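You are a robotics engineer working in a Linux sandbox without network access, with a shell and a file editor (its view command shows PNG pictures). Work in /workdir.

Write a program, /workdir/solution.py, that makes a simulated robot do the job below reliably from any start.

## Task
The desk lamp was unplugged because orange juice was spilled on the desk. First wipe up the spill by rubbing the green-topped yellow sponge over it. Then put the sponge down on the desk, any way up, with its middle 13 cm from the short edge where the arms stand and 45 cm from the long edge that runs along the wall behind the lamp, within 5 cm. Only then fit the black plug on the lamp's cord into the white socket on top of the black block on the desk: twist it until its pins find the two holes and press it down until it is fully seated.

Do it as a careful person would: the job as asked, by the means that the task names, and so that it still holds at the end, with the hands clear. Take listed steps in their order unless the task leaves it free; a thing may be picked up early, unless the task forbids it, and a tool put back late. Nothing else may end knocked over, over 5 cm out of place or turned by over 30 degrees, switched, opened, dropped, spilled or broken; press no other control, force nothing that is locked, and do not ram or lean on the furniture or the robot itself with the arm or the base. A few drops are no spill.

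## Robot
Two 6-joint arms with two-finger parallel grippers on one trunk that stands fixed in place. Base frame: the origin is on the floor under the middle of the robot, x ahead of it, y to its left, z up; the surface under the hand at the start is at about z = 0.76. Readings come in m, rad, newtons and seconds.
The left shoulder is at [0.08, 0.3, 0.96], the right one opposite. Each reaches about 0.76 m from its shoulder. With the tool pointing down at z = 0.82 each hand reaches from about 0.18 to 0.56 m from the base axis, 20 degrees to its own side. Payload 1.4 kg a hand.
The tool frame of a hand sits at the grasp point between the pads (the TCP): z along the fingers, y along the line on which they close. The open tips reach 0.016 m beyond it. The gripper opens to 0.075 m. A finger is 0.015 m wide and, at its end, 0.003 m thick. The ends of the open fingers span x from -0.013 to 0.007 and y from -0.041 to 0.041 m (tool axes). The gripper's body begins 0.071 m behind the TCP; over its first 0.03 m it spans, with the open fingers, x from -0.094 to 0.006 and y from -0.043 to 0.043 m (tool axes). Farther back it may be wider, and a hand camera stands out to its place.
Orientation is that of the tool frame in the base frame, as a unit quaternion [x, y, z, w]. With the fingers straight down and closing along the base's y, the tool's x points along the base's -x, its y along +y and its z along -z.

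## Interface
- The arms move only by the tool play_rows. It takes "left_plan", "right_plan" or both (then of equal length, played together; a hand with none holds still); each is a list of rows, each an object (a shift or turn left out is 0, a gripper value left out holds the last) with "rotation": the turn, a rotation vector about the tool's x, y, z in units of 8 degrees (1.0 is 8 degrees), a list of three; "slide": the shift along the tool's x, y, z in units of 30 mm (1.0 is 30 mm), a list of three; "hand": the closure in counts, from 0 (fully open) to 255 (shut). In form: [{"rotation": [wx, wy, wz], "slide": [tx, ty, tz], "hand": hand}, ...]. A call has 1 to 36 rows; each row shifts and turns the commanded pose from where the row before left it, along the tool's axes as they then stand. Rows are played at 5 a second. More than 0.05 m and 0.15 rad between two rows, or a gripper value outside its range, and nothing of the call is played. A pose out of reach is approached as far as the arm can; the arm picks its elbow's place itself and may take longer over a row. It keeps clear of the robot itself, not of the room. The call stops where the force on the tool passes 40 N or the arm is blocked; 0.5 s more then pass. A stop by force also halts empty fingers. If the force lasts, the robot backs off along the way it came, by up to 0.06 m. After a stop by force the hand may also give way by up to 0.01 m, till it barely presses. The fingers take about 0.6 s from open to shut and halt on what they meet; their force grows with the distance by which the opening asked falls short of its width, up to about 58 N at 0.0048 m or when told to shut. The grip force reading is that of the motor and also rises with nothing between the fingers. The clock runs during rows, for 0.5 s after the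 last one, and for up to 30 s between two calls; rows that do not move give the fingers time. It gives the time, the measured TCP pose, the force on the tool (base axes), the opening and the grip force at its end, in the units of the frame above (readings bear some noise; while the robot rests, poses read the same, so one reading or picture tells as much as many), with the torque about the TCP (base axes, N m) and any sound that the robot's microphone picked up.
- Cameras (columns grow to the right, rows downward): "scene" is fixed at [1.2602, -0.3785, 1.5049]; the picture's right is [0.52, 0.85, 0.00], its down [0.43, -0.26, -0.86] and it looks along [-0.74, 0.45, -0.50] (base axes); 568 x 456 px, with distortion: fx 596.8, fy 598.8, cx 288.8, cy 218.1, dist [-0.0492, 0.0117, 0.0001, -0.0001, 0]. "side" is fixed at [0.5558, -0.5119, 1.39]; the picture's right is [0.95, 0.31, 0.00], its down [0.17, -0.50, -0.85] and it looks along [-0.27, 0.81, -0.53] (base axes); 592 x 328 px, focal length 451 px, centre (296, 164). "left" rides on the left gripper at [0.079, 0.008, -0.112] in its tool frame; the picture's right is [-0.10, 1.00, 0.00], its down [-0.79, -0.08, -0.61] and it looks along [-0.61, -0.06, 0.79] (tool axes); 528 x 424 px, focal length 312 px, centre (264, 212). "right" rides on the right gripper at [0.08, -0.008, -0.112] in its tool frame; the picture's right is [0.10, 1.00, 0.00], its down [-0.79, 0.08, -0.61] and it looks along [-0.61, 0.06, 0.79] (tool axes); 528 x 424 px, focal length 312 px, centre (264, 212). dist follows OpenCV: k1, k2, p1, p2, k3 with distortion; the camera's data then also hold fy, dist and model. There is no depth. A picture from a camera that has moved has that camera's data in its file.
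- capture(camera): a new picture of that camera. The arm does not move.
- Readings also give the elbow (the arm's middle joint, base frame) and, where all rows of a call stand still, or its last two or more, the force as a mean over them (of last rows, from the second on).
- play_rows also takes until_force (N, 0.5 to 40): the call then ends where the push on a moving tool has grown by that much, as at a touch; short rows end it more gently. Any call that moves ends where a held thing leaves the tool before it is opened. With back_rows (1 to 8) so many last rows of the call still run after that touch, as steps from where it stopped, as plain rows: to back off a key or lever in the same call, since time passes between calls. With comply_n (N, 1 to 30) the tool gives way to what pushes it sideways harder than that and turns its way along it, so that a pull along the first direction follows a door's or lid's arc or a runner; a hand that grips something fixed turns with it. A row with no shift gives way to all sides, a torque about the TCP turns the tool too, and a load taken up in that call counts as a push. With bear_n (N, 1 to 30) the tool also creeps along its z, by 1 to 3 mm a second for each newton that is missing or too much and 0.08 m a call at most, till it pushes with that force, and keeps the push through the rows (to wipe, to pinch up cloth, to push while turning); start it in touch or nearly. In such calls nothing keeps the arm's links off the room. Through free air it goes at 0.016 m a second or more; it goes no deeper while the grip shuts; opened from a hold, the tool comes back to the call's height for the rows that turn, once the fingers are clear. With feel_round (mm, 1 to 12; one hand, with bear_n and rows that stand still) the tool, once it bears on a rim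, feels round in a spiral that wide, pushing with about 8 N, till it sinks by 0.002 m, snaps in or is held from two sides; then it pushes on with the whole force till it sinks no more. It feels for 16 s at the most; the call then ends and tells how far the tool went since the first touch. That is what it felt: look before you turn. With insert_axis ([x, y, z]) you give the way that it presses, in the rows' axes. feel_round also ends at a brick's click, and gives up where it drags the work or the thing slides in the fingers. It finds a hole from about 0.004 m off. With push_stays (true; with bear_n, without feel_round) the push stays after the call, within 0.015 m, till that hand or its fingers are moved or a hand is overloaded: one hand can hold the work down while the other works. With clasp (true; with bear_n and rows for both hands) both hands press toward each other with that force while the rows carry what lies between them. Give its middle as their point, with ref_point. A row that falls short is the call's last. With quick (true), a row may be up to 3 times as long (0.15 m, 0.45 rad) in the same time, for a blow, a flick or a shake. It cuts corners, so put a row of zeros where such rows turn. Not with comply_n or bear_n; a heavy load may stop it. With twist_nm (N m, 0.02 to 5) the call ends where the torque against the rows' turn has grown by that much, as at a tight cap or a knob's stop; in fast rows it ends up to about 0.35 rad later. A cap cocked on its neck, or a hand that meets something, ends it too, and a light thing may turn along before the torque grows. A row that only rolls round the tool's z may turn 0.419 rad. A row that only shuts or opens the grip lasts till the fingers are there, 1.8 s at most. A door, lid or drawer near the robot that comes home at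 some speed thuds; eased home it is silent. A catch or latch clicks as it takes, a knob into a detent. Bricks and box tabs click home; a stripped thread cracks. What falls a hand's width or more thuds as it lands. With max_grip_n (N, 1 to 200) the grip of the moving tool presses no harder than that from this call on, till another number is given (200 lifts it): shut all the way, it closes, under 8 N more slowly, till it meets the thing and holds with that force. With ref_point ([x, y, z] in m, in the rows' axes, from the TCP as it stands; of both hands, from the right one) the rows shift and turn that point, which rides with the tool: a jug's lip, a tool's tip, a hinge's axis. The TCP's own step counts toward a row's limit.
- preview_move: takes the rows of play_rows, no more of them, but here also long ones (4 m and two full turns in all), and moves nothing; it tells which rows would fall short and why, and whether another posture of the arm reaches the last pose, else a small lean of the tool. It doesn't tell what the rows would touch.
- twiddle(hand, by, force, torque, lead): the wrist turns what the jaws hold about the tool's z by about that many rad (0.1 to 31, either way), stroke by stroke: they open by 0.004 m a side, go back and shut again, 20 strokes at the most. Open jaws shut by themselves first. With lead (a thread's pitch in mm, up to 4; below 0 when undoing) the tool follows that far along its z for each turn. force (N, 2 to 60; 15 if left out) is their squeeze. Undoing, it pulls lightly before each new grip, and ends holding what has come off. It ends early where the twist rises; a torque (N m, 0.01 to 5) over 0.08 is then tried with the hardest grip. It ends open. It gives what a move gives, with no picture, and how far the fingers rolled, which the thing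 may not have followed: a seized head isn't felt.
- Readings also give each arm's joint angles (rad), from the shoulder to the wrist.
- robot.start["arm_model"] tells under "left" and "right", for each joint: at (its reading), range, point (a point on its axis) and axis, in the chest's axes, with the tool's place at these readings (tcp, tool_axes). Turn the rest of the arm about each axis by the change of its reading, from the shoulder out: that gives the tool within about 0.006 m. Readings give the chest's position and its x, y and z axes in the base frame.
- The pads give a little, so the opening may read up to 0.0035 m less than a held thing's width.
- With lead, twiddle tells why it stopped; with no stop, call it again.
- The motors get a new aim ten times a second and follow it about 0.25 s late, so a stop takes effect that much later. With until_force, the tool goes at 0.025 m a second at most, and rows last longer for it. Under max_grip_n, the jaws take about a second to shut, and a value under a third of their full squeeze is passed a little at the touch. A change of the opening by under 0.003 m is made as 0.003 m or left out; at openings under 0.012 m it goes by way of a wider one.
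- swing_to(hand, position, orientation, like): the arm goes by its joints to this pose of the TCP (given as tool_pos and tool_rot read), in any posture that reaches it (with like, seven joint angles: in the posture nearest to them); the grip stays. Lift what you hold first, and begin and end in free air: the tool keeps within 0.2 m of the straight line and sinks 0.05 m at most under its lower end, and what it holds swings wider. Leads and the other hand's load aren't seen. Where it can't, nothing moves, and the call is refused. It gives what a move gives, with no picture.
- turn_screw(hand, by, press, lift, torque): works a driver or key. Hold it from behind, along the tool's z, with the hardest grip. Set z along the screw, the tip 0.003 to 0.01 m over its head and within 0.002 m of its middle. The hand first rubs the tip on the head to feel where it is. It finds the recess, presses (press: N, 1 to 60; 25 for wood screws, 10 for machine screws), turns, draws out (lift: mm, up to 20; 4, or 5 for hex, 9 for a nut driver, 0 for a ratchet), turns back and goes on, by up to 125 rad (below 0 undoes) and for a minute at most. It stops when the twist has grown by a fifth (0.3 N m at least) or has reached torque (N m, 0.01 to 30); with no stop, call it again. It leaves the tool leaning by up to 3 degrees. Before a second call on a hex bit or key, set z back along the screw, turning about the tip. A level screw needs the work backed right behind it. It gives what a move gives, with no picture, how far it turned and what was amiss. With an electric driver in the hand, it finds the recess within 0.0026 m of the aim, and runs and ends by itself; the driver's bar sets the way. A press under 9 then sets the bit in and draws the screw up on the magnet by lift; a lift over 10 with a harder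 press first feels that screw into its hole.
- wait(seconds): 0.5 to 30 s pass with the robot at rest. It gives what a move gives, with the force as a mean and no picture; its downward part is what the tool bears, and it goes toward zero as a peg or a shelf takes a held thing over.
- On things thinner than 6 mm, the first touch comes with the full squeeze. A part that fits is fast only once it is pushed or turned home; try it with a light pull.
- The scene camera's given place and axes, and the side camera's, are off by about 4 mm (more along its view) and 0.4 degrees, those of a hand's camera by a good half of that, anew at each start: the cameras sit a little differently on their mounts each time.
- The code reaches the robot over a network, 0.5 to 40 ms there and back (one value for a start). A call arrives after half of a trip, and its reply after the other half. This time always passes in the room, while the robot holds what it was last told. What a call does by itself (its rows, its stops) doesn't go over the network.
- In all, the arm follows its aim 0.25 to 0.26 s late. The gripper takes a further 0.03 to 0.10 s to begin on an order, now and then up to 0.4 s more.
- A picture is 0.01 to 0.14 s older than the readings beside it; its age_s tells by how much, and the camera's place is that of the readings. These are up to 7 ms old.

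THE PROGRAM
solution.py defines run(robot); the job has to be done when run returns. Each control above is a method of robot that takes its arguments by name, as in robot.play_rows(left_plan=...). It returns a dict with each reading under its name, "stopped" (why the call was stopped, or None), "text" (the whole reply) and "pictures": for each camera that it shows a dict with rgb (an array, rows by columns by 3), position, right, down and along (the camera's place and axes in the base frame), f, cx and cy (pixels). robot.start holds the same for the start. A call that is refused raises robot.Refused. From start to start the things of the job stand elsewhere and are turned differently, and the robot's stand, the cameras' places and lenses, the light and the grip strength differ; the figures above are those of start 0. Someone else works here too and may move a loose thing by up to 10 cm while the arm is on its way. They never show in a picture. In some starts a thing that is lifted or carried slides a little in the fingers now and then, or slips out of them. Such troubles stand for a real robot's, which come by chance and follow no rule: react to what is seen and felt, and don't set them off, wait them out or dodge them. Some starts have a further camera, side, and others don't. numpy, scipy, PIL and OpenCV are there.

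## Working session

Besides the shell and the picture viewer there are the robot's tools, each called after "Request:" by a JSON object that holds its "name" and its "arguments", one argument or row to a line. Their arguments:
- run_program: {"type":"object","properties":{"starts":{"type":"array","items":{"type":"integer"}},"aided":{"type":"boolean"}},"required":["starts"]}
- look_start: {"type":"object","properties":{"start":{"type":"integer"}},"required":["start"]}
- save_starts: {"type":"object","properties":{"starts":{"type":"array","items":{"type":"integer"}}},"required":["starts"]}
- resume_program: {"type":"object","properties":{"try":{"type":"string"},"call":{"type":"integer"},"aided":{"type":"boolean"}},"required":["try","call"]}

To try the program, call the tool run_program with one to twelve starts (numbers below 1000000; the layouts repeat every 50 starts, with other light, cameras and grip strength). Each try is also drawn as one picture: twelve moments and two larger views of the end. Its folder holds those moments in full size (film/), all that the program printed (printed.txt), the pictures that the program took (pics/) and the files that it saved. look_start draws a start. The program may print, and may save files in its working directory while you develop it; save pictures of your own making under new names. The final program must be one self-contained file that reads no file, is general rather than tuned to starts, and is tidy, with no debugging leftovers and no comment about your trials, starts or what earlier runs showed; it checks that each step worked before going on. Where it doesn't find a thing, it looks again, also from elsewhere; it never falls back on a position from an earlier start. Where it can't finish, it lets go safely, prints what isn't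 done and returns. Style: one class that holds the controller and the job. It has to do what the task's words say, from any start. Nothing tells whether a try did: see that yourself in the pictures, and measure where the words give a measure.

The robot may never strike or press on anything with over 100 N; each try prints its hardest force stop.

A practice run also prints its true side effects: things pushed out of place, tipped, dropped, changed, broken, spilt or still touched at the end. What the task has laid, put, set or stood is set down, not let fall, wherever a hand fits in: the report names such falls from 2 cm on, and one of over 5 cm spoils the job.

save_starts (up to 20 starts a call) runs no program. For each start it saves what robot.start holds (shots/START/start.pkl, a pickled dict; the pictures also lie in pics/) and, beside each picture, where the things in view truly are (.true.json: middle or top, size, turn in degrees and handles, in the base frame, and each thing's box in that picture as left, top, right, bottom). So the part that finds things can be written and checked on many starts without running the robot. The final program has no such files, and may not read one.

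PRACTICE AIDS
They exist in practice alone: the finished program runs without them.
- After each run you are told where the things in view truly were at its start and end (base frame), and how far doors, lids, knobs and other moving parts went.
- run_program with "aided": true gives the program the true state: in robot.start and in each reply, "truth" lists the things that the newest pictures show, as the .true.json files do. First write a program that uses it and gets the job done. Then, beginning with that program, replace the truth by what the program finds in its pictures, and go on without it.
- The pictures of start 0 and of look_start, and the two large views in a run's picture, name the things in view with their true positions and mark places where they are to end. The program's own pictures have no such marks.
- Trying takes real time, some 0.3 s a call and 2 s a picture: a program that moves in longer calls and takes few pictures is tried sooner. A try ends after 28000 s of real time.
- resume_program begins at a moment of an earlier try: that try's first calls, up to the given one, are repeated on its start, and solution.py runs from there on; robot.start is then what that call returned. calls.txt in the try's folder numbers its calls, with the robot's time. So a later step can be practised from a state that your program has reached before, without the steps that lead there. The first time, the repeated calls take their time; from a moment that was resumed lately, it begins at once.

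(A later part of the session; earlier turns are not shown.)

View /tmp/m.png

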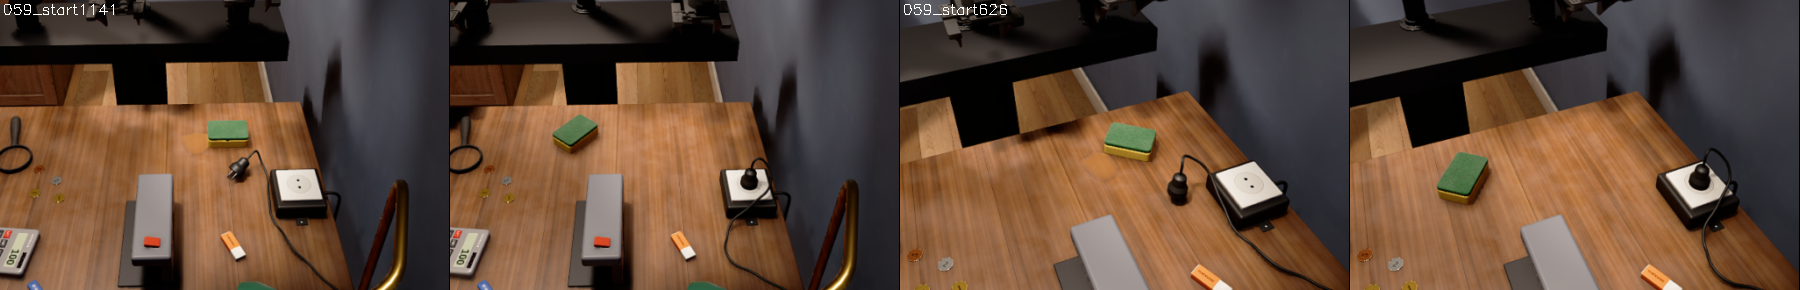

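Request:
{"name": "run_program", "arguments": {
  "starts": [1408,1500,1615,1716,1818,1919,2021,2122,2224,2325,2427,2528]
}}

```text
start 1408: the program ran to its end; ended at 480 s after 359 calls; force stops 0; side effects: none; picture: runs/060_start1408/film.png
truly, at the start (base frame, m): sponge middle [0.563, 0.215, 0.776]; desk middle [1.385, -0.23, 0.38], turned 0.0 degrees; lamp plug middle [0.791, 0.194, 0.789], turned -101.0 degrees; desk socket middle [0.78, 0.33, 0.794], turned 0.0 degrees
truly, at the end (base frame, m): sponge middle [0.581, -0.048, 0.776]; desk middle [1.385, -0.23, 0.38], turned 0.0 degrees; lamp plug middle [0.78, 0.33, 0.816], turned 0.0 degrees; desk socket middle [0.78, 0.33, 0.794], turned 0.0 degrees; magnifying glass middle [0.6, -0.31, 0.769], turned 12.0 degrees
truly, parts that move: note checker switch turns from -12 (shut) to 12 (open) degrees: -12 at the start, -12 to -12 on the way, -12 at the end; desk lamp switch turns from -12 (shut) to 12 (open) degrees: 12 at the start, 12 to 12 on the way, 12 at the end
The job is done.

start 1500: the program ran to its end; ended at 205 s after 155 calls; force stops 0; side effects: none; picture: runs/060_start1500/film.png
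truly, at the start (base frame, m): sponge middle [0.393, 0.258, 0.776]; desk middle [1.185, -0.18, 0.38], turned 0.0 degrees; lamp plug middle [0.614, 0.177, 0.789], turned 6.0 degrees; desk socket middle [0.58, 0.38, 0.794], turned 0.0 degrees; coin middle [0.48, -0.185, 0.761], turned 150.0 degrees; coin middle [0.515, -0.14, 0.761], turned 50.0 degrees; magnifying glass middle [0.4, -0.26, 0.769], turned 12.0 degrees; coin middle [0.565, -0.125, 0.761], turned 100.0 degrees; coin middle [0.55, -0.18, 0.761], turned 0.0 degrees; note checker middle [0.68, 0.07, 0.804], turned 0.0 degrees
truly, at the end (base frame, m): sponge middle [0.385, 0.006, 0.776]; desk middle [1.185, -0.18, 0.38], turned 0.0 degrees; lamp plug middle [0.58, 0.38, 0.816], turned 0.0 degrees; desk socket middle [0.58, 0.38, 0.794], turned 0.0 degrees; magnifying glass middle [0.4, -0.26, 0.769], turned 12.0 degrees; ruler middle [0.5, -0.355, 0.761], turned 1.0 degrees; coin middle [0.48, -0.185, 0.761], turned 150.0 degrees; coin middle [0.515, -0.14, 0.761], turned 50.0 degrees; coin middle [0.55, -0.18, 0.761], turned 0.0 degrees; coin middle [0.565, -0.125, 0.761], turned 100.0 degrees
truly, parts that move: note checker switch turns from -12 (shut) to 12 (open) degrees: -12 at the start, -12 to -12 on the way, -12 at the end; desk lamp switch turns from -12 (shut) to 12 (open) degrees: 12 at the start, 12 to 12 on the way, 12 at the end
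The job is done.

start 1615: the program ran to its end; ended at 325 s after 251 calls; force stops 0; side effects: none; picture: runs/060_start1615/film.png
truly, at the start (base frame, m): sponge middle [0.384, 0.244, 0.776]; desk middle [1.185, -0.18, 0.38], turned 0.0 degrees; lamp plug middle [0.597, 0.178, 0.789], turned -45.0 degrees; desk socket middle [0.58, 0.38, 0.794], turned 0.0 degrees; coin middle [0.48, -0.185, 0.761], turned 150.0 degrees; coin middle [0.515, -0.14, 0.761], turned 50.0 degrees; magnifying glass middle [0.4, -0.26, 0.769], turned 12.0 degrees; coin middle [0.565, -0.125, 0.761], turned 100.0 degrees; coin middle [0.55, -0.18, 0.761], turned 0.0 degrees
truly, at the end (base frame, m): sponge middle [0.389, 0.003, 0.776]; desk middle [1.185, -0.18, 0.38], turned 0.0 degrees; lamp plug middle [0.58, 0.38, 0.816], turned 0.0 degrees; desk socket middle [0.58, 0.38, 0.794], turned 0.0 degrees; magnifying glass middle [0.4, -0.26, 0.769], turned 12.0 degrees; ruler middle [0.5, -0.355, 0.761], turned 1.0 degrees; coin middle [0.48, -0.185, 0.761], turned 150.0 degrees; coin middle [0.515, -0.14, 0.761], turned 50.0 degrees; coin middle [0.55, -0.18, 0.761], turned 0.0 degrees; coin middle [0.565, -0.125, 0.761], turned 100.0 degrees; lamp cord middle [0.706, 0.365, 0.799]; eraser middle [0.7, 0.235, 0.766], turned 25.0 degrees
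truly, parts that move: note checker switch turns from -12 (shut) to 12 (open) degrees: -12 at the start, -12 to -12 on the way, -12 at the end; desk lamp switch turns from -12 (shut) to 12 (open) degrees: 12 at the start, 12 to 12 on the way, 12 at the end
The job is done.

start 1716: the program ran to its end; ended at 315 s after 242 calls; force stops 0; side effects: none; picture: runs/060_start1716/film.png
truly, at the start (base frame, m): sponge middle [0.537, 0.154, 0.776]; desk middle [1.335, -0.28, 0.38], turned 0.0 degrees; lamp plug middle [0.698, 0.108, 0.78], turned -141.0 degrees; desk socket middle [0.73, 0.28, 0.794], turned 0.0 degrees
truly, at the end (base frame, m): sponge middle [0.533, -0.098, 0.776]; desk middle [1.335, -0.28, 0.38], turned 0.0 degrees; lamp plug middle [0.73, 0.28, 0.816], turned 180.0 degrees; desk socket middle [0.73, 0.28, 0.794], turned 0.0 degrees; magnifying glass middle [0.55, -0.36, 0.769], turned 12.0 degrees; coin middle [0.63, -0.285, 0.761], turned 150.0 degrees; coin middle [0.665, -0.24, 0.761], turned 50.0 degrees
truly, parts that move: note checker switch turns from -12 (shut) to 12 (open) degrees: -12 at the start, -12 to -12 on the way, -12 at the end; desk lamp switch turns from -12 (shut) to 12 (open) degrees: 12 at the start, 12 to 12 on the way, 12 at the end
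The job is done.

start 1818: the program ran to its end; ended at 217 s after 157 calls; force stops 0; side effects: none; picture: runs/060_start1818/film.png
truly, at the start (base frame, m): sponge middle [0.414, 0.268, 0.776]; desk middle [1.235, -0.18, 0.38], turned 0.0 degrees; lamp plug middle [0.585, 0.238, 0.778], turned 8.0 degrees; desk socket middle [0.63, 0.38, 0.794], turned 0.0 degrees; coin middle [0.53, -0.185, 0.761], turned 150.0 degrees; coin middle [0.565, -0.14, 0.761], turned 50.0 degrees; magnifying glass middle [0.45, -0.26, 0.769], turned 12.0 degrees; coin middle [0.615, -0.125, 0.761], turned 100.0 degrees; coin middle [0.6, -0.18, 0.761], turned 0.0 degrees
truly, at the end (base frame, m): sponge middle [0.432, 0.001, 0.776]; desk middle [1.235, -0.18, 0.38], turned 0.0 degrees; lamp plug middle [0.63, 0.38, 0.816], turned 0.0 degrees; desk socket middle [0.63, 0.38, 0.794], turned 0.0 degrees; magnifying glass middle [0.45, -0.26, 0.769], turned 12.0 degrees; ruler middle [0.55, -0.355, 0.761], turned 1.0 degrees; coin middle [0.53, -0.185, 0.761], turned 150.0 degrees; coin middle [0.565, -0.14, 0.761], turned 50.0 degrees; coin middle [0.6, -0.18, 0.761], turned 0.0 degrees; coin middle [0.615, -0.125, 0.761], turned 100.0 degrees
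truly, parts that move: note checker switch turns from -12 (shut) to 12 (open) degrees: -12 at the start, -12 to -12 on the way, -12 at the end; desk lamp switch turns from -12 (shut) to 12 (open) degrees: 12 at the start, 12 to 12 on the way, 12 at the end
The job is done.

start 1919: the program ran to its end; ended at 297 s after 236 calls; force stops 0; side effects: none; picture: runs/060_start1919/film.png
truly, at the start (base frame, m): sponge middle [0.319, 0.245, 0.776]; desk middle [1.135, -0.18, 0.38], turned 0.0 degrees; lamp plug middle [0.54, 0.182, 0.789], turned -20.0 degrees; desk socket middle [0.53, 0.38, 0.794], turned 0.0 degrees; magnifying glass middle [0.35, -0.26, 0.769], turned 12.0 degrees; ruler middle [0.45, -0.355, 0.761], turned 1.0 degrees; coin middle [0.43, -0.185, 0.761], turned 150.0 degrees; coin middle [0.5, -0.18, 0.761], turned 0.0 degrees; coin middle [0.465, -0.14, 0.761], turned 50.0 degrees; coin middle [0.515, -0.125, 0.761], turned 100.0 degrees; calculator middle [0.65, -0.22, 0.77], turned -8.0 degrees; highlighter middle [0.76, -0.27, 0.769], turned 75.0 degrees; usb stick middle [0.74, -0.12, 0.764], turned 40.0 degrees
truly, at the end (base frame, m): sponge middle [0.334, 0.003, 0.776]; desk middle [1.135, -0.18, 0.38], turned 0.0 degrees; lamp plug middle [0.53, 0.38, 0.816], turned 0.0 degrees; desk socket middle [0.53, 0.38, 0.794], turned 0.0 degrees; magnifying glass middle [0.35, -0.26, 0.769], turned 12.0 degrees; ruler middle [0.45, -0.355, 0.761], turned 1.0 degrees; coin middle [0.43, -0.185, 0.761], turned 150.0 degrees; coin middle [0.465, -0.14, 0.761], turned 50.0 degrees; coin middle [0.5, -0.18, 0.761], turned 0.0 degrees; coin middle [0.515, -0.125, 0.761], turned 100.0 degrees; lamp cord middle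 [0.656, 0.364, 0.8]; eraser middle [0.65, 0.235, 0.766], turned 25.0 degrees; calculator middle [0.65, -0.22, 0.77], turned -8.0 degrees; note checker middle [0.631, 0.07, 0.804], turned 0.0 degrees
truly, parts that move: note checker switch turns from -12 (shut) to 12 (open) degrees: -12 at the start, -12 to -12 on the way, -12 at the end; desk lamp switch turns from -12 (shut) to 12 (open) degrees: 12 at the start, 12 to 12 on the way, 12 at the end
The job is done.

start 2021: the program ran to its end; ended at 326 s after 277 calls; force stops 0; side effects: none; picture: runs/060_start2021/film.png
truly, at the start (base frame, m): sponge middle [0.383, 0.25, 0.776]; desk middle [1.185, -0.18, 0.38], turned 0.0 degrees; lamp plug middle [0.653, 0.172, 0.789], turned 105.0 degrees; desk socket middle [0.58, 0.38, 0.794], turned 0.0 degrees; magnifying glass middle [0.4, -0.26, 0.769], turned 12.0 degrees; ruler middle [0.5, -0.355, 0.761], turned 1.0 degrees; coin middle [0.48, -0.185, 0.761], turned 150.0 degrees; coin middle [0.55, -0.18, 0.761], turned 0.0 degrees; coin middle [0.515, -0.14, 0.761], turned 50.0 degrees; coin middle [0.565, -0.125, 0.761], turned 100.0 degrees; calculator middle [0.7, -0.22, 0.77], turned -8.0 degrees; highlighter middle [0.81, -0.27, 0.769], turned 75.0 degrees; usb stick middle [0.79, -0.12, 0.764], turned 40.0 degrees
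truly, at the end (base frame, m): sponge middle [0.382, -0.001, 0.776]; desk middle [1.185, -0.18, 0.38], turned 0.0 degrees; lamp plug middle [0.668, 0.15, 0.788], turned 120.0 degrees; desk socket middle [0.58, 0.38, 0.794], turned 0.0 degrees; magnifying glass middle [0.4, -0.26, 0.769], turned 12.0 degrees; ruler middle [0.5, -0.355, 0.761], turned 1.0 degrees; coin middle [0.48, -0.185, 0.761], turned 150.0 degrees; coin middle [0.515, -0.14, 0.761], turned 50.0 degrees; coin middle [0.55, -0.18, 0.761], turned 0.0 degrees; coin middle [0.565, -0.125, 0.761], turned 100.0 degrees
truly, parts that move: note checker switch turns from -12 (shut) to 12 (open) degrees: -12 at the start, -12 to -12 on the way, -12 at the end; desk lamp switch turns from -12 (shut) to 12 (open) degrees: 12 at the start, 12 to 12 on the way, 12 at the end
Not done: fit the plug; check the sponge's place (the plug was not found).

start 2122: the program ran to its end; ended at 242 s after 179 calls; force stops 0; side effects: none; picture: runs/060_start2122/film.png
truly, at the start (base frame, m): sponge middle [0.547, 0.17, 0.776]; desk middle [1.335, -0.28, 0.38], turned 0.0 degrees; lamp plug middle [0.704, 0.106, 0.789], turned 89.0 degrees; desk socket middle [0.73, 0.28, 0.794], turned 0.0 degrees
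truly, at the end (base frame, m): sponge middle [0.533, -0.097, 0.776]; desk middle [1.335, -0.28, 0.38], turned 0.0 degrees; lamp plug middle [0.73, 0.28, 0.816], turned 0.0 degrees; desk socket middle [0.73, 0.28, 0.794], turned 0.0 degrees; magnifying glass middle [0.55, -0.36, 0.769], turned 12.0 degrees; coin middle [0.63, -0.285, 0.761], turned 150.0 degrees; coin middle [0.665, -0.24, 0.761], turned 50.0 degrees
truly, parts that move: note checker switch turns from -12 (shut) to 12 (open) degrees: -12 at the start, -12 to -12 on the way, -12 at the end; desk lamp switch turns from -12 (shut) to 12 (open) degrees: 12 at the start, 12 to 12 on the way, 12 at the end
The job is done.

start 2224: the program ran to its end; ended at 251 s after 177 calls; force stops 0; side effects: none; picture: runs/060_start2224/film.png
truly, at the start (base frame, m): sponge middle [0.331, 0.278, 0.776]; desk middle [1.135, -0.18, 0.38], turned 0.0 degrees; lamp plug middle [0.459, 0.305, 0.789], turned -175.0 degrees; desk socket middle [0.53, 0.38, 0.794], turned 0.0 degrees; magnifying glass middle [0.35, -0.26, 0.769], turned 12.0 degrees; ruler middle [0.45, -0.355, 0.761], turned 1.0 degrees; coin middle [0.43, -0.185, 0.761], turned 150.0 degrees; coin middle [0.5, -0.18, 0.761], turned 0.0 degrees; coin middle [0.465, -0.14, 0.761], turned 50.0 degrees; coin middle [0.515, -0.125, 0.761], turned 100.0 degrees; calculator middle [0.65, -0.22, 0.77], turned -8.0 degrees; lamp cord middle [0.601, 0.352, 0.793]; highlighter middle [0.76, -0.27, 0.769], turned 75.0 degrees; usb stick middle [0.74, -0.12, 0.764], turned 40.0 degrees
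truly, at the end (base frame, m): sponge middle [0.334, 0.003, 0.776]; desk middle [1.135, -0.18, 0.38], turned 0.0 degrees; lamp plug middle [0.53, 0.38, 0.816], turned 180.0 degrees; desk socket middle [0.53, 0.38, 0.794], turned 0.0 degrees; magnifying glass middle [0.35, -0.26, 0.769], turned 12.0 degrees; ruler middle [0.45, -0.355, 0.761], turned 1.0 degrees; coin middle [0.43, -0.185, 0.761], turned 150.0 degrees; coin middle [0.465, -0.14, 0.761], turned 50.0 degrees; coin middle [0.5, -0.18, 0.761], turned 0.0 degrees; coin middle [0.515, -0.125, 0.761], turned 100.0 degrees; lamp cord middle [0.632, 0.374, 0.799]; eraser middle [0.65, 0.235, 0.766], turned 25.0 degrees; calculator middle [0.65, -0.22, 0.77], turned -8.0 degrees; note checker middle [0.63, 0.07, 0.804], turned 0.0 degrees
truly, parts that move: note checker switch turns from -12 (shut) to 12 (open) degrees: -12 at the start, -12 to -12 on the way, -12 at the end; desk lamp switch turns from -12 (shut) to 12 (open) degrees: 12 at the start, 12 to 12 on the way, 12 at the end
The job is done.

start 2325: the program ran to its end; ended at 263 s after 194 calls; force stops 0; side effects: none; picture: runs/060_start2325/film.png
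truly, at the start (base frame, m): sponge middle [0.315, 0.267, 0.776]; desk middle [1.135, -0.18, 0.38], turned 0.0 degrees; lamp plug middle [0.58, 0.249, 0.789], turned 106.0 degrees; desk socket middle [0.53, 0.38, 0.794], turned 0.0 degrees; coin middle [0.465, -0.14, 0.761], turned 50.0 degrees; coin middle [0.43, -0.185, 0.761], turned 150.0 degrees; magnifying glass middle [0.35, -0.26, 0.769], turned 12.0 degrees; coin middle [0.515, -0.125, 0.761], turned 100.0 degrees; coin middle [0.5, -0.18, 0.761], turned 0.0 degrees; note checker middle [0.63, 0.07, 0.804], turned 0.0 degrees; eraser middle [0.65, 0.235, 0.766], turned 25.0 degrees
truly, at the end (base frame, m): sponge middle [0.339, 0.003, 0.776]; desk middle [1.135, -0.18, 0.38], turned 0.0 degrees; lamp plug middle [0.53, 0.38, 0.816], turned 0.0 degrees; desk socket middle [0.53, 0.38, 0.794], turned 0.0 degrees; magnifying glass middle [0.35, -0.26, 0.769], turned 12.0 degrees; ruler middle [0.45, -0.355, 0.761], turned 1.0 degrees; coin middle [0.43, -0.185, 0.761], turned 150.0 degrees; coin middle [0.465, -0.14, 0.761], turned 50.0 degrees; coin middle [0.5, -0.18, 0.761], turned 0.0 degrees; coin middle [0.515, -0.125, 0.761], turned 100.0 degrees; lamp cord middle [0.657, 0.355, 0.8]; eraser middle [0.65, 0.234, 0.766], turned 24.0 degrees; calculator middle [0.65, -0.22, 0.77], turned -8.0 degrees; note checker middle [0.63, 0.07, 0.804], turned 0.0 degrees
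truly, parts that move: note checker switch turns from -12 (shut) to 12 (open) degrees: -12 at the start, -12 to -12 on the way, -12 at the end; desk lamp switch turns from -12 (shut) to 12 (open) degrees: 12 at the start, 12 to 12 on the way, 12 at the end
The job is done.

start 2427: the program ran to its end; ended at 217 s after 163 calls; force stops 0; side effects: none; picture: runs/060_start2427/film.png
truly, at the start (base frame, m): sponge middle [0.427, 0.242, 0.776]; desk middle [1.235, -0.18, 0.38], turned 0.0 degrees; lamp plug middle [0.592, 0.275, 0.789], turned 158.0 degrees; desk socket middle [0.63, 0.38, 0.794], turned 0.0 degrees; coin middle [0.53, -0.185, 0.761], turned 150.0 degrees; magnifying glass middle [0.45, -0.26, 0.769], turned 12.0 degrees; coin middle [0.565, -0.14, 0.761], turned 50.0 degrees; coin middle [0.615, -0.125, 0.761], turned 100.0 degrees; coin middle [0.6, -0.18, 0.761], turned 0.0 degrees
truly, at the end (base frame, m): sponge middle [0.432, 0.002, 0.776]; desk middle [1.235, -0.18, 0.38], turned 0.0 degrees; lamp plug middle [0.63, 0.38, 0.816], turned 180.0 degrees; desk socket middle [0.63, 0.38, 0.794], turned 0.0 degrees; magnifying glass middle [0.45, -0.26, 0.769], turned 12.0 degrees; ruler middle [0.55, -0.355, 0.761], turned 1.0 degrees; coin middle [0.53, -0.185, 0.761], turned 150.0 degrees; coin middle [0.565, -0.14, 0.761], turned 50.0 degrees; coin middle [0.6, -0.18, 0.761], turned 0.0 degrees; coin middle [0.615, -0.125, 0.761], turned 100.0 degrees
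truly, parts that move: note checker switch turns from -12 (shut) to 12 (open) degrees: -12 at the start, -12 to -12 on the way, -12 at the end; desk lamp switch turns from -12 (shut) to 12 (open) degrees: 12 at the start, 12 to 12 on the way, 12 at the end
The job is done.

start 2528: the program ran to its end; ended at 220 s after 161 calls; force stops 0; side effects: none; picture: runs/060_start2528/film.png
truly, at the start (base frame, m): sponge middle [0.536, 0.152, 0.776]; desk middle [1.335, -0.28, 0.38], turned 0.0 degrees; lamp plug middle [0.636, 0.173, 0.789], turned -53.0 degrees; desk socket middle [0.73, 0.28, 0.794], turned 0.0 degrees
truly, at the end (base frame, m): sponge middle [0.538, -0.099, 0.776]; desk middle [1.335, -0.28, 0.38], turned 0.0 degrees; lamp plug middle [0.73, 0.28, 0.816], turned 0.0 degrees; desk socket middle [0.73, 0.28, 0.794], turned 0.0 degrees; magnifying glass middle [0.55, -0.36, 0.769], turned 12.0 degrees; coin middle [0.63, -0.285, 0.761], turned 150.0 degrees; coin middle [0.665, -0.24, 0.761], turned 50.0 degrees
truly, parts that move: note checker switch turns from -12 (shut) to 12 (open) degrees: -12 at the start, -12 to -12 on the way, -12 at the end; desk lamp switch turns from -12 (shut) to 12 (open) degrees: 12 at the start, 12 to 12 on the way, 12 at the end
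The job is done.
```

View /workdir/runs/060_start2021/film.png

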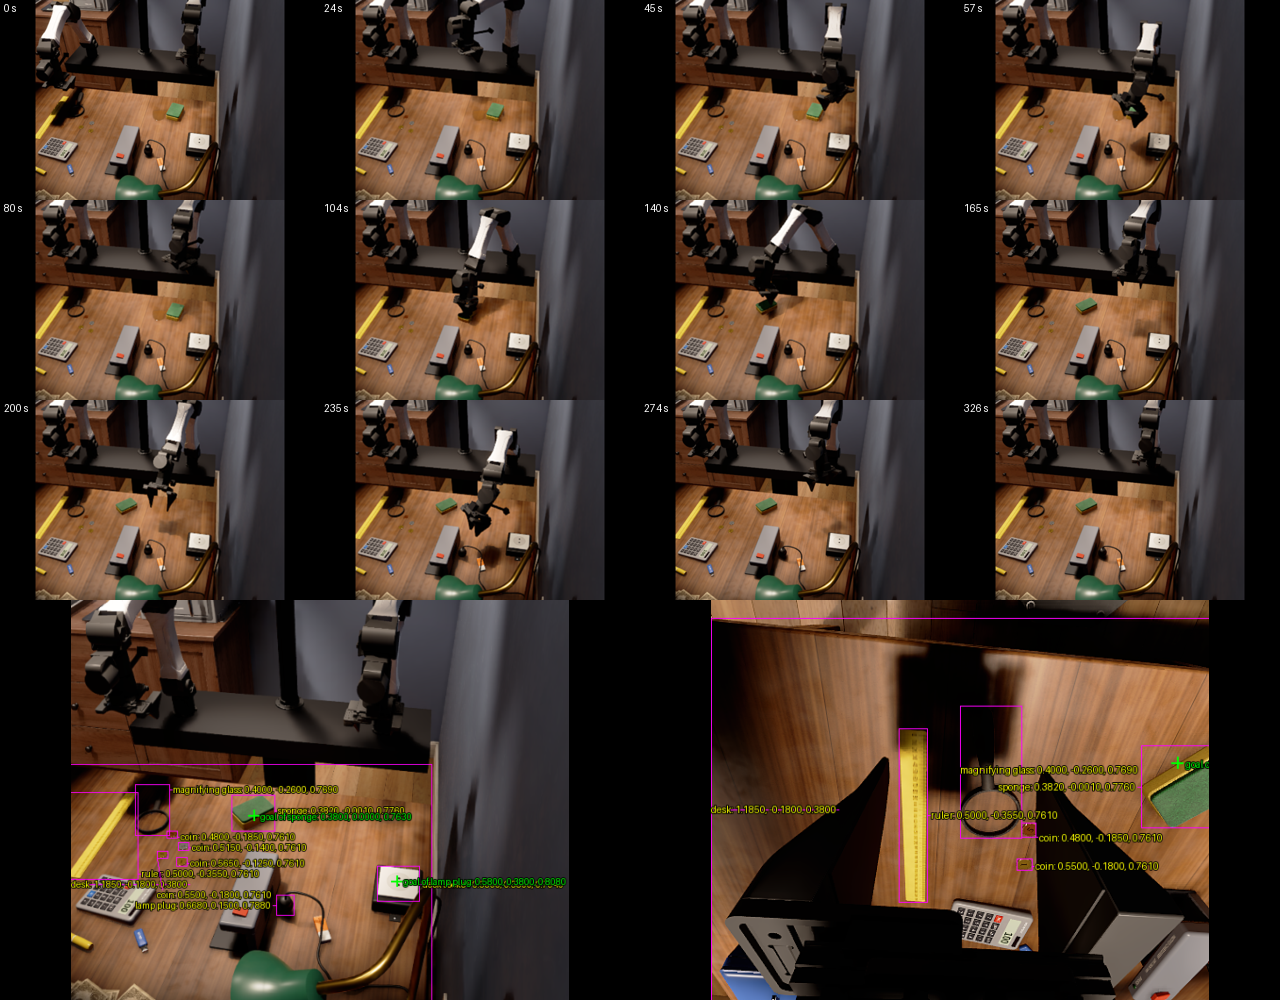

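```bash
cd /workdir && ls runs/060_start2021/pics | grep png | tr '\n' ' '; wc -l src/*.py; ls dev; cat dev/build.sh; grep -n "    def " src/*.py | sed 's/:    def /: /; s/(.*//' | awk -F: '{a[$1]=a[$1] $3} END{for(k in a) print k, a[k]}' | sort
```

```text
000_left.png 000_right.png 000_scene.png 000_side.png 006_left.png 009_left.png 013_left.png 016_left.png 020_left.png 023_left.png 027_left.png 030_left.png 031_scene.png 032_side.png 035_left.png 039_left.png 042_left.png 047_left.png 051_left.png 054_left.png 058_left.png 059_scene.png 060_side.png 064_left.png 067_left.png 071_left.png 077_left.png 083_left.png 088_left.png 091_left.png 092_scene.png 093_side.png 097_left.png 101_left.png 131_left.png 134_left.png 138_left.png 139_scene.png 140_side.png 143_left.png 146_left.png 150_left.png 154_left.png 155_scene.png 156_side.png 159_left.png 162_left.png 166_left.png 170_left.png 173_left.png 177_left.png 180_left.png 181_scene.png 182_side.png 185_left.png 188_left.png 192_left.png 197_left.png 203_left.png 207_left.png 213_left.png 216_left.png 226_left.png 229_left.png 232_left.png 237_left.png 238_scene.png 239_side.png 242_left.png 245_left.png 248_left.png 252_left.png 255_left.png 258_left.png 261_left.png 262_scene.png 263_side.png 266_left.png 269_left.png 272_left.png 276_left.png 279_left.png 282_left.png 285_left.png 286_scene.png 287_side.png 290_left.png 293_left.png 296_left.png 300_left.png 304_left.png 307_left.png    107 src/a_head.py
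   156 src/b_view.py
   149 src/c_socket.py
   120 src/d_desk.py
   334 src/e_plug.py
   261 src/m_arm.py
   112 src/n_look.py
    78 src/o_room.py
   170 src/p_sponge.py
   130 src/q_plan.py
   164 src/r_plug.py
   163 src/s_fit.py
    38 src/t_job.py
     4 src/z_run.py
  1986 total
base.py
build.sh
devtools.py
e1.py
e10.py
e11.py
e12.py
e13.py
e14.py
e15.py
e16.py
e17.py
e18.py
e19.py
e2.py
e20.py
e3.py
e4.py
e5.py
e6.py
e7.py
e8.py
e9.py
ed.py
ends.py
full.py
kin.py
last.sh
late.py
mont.py
moved.py
off.py
rep.py
sheet.py
spill.py
study.py
vis0.py
x.py
#!/bin/bash
cd /workdir; cat src/[a-y]_*.py dev/devtools.py dev/$1.py > solution.py; python3 -m py_compile solution.py
src/d_desk.py  misfit
src/m_arm.py  __init__ shoulder radial forward inverse margin read_pose read_joints displaced pose as_read opening holding force play line way move settle grip rest follow come_to learn_lead approach bearing bear reachable overpass        def room travel let_go
src/n_look.py  place look look_from wall_room mark_socket fingertips calibrate        def misfit find_socket choose_arm park
src/o_room.py  desk_axes fixed_views fresh_views align_cameras find_corner map_desk block_distance room_distance hand_balls clearance
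src/p_sponge.py  find_sponge sponge_goal best_azimuth plan_sponge take_sponge bring_sponge wipe free_for_sponge put_sponge_down look_for_juice clean_up check_sponge
src/q_plan.py  reach_merit pick_merit way_off socket_merit socket_attitudes fitting_merit socket_attitude plan_plug cord_spots regrip_merit better_places plan_shift plan_move
src/r_plug.py  measure_plug over_desk plug_spots plug_guesses find_plug plug_in_socket refit_plug take_plug carrying held carry_plug inspect_plug set_plug_down regrip
src/s_fit.py  hover sight twist_down seek_holes press_home        def push improve_hold fit_held leave_plug press_again bring_plug plug_in
src/t_job.py  survey withdraw run
```

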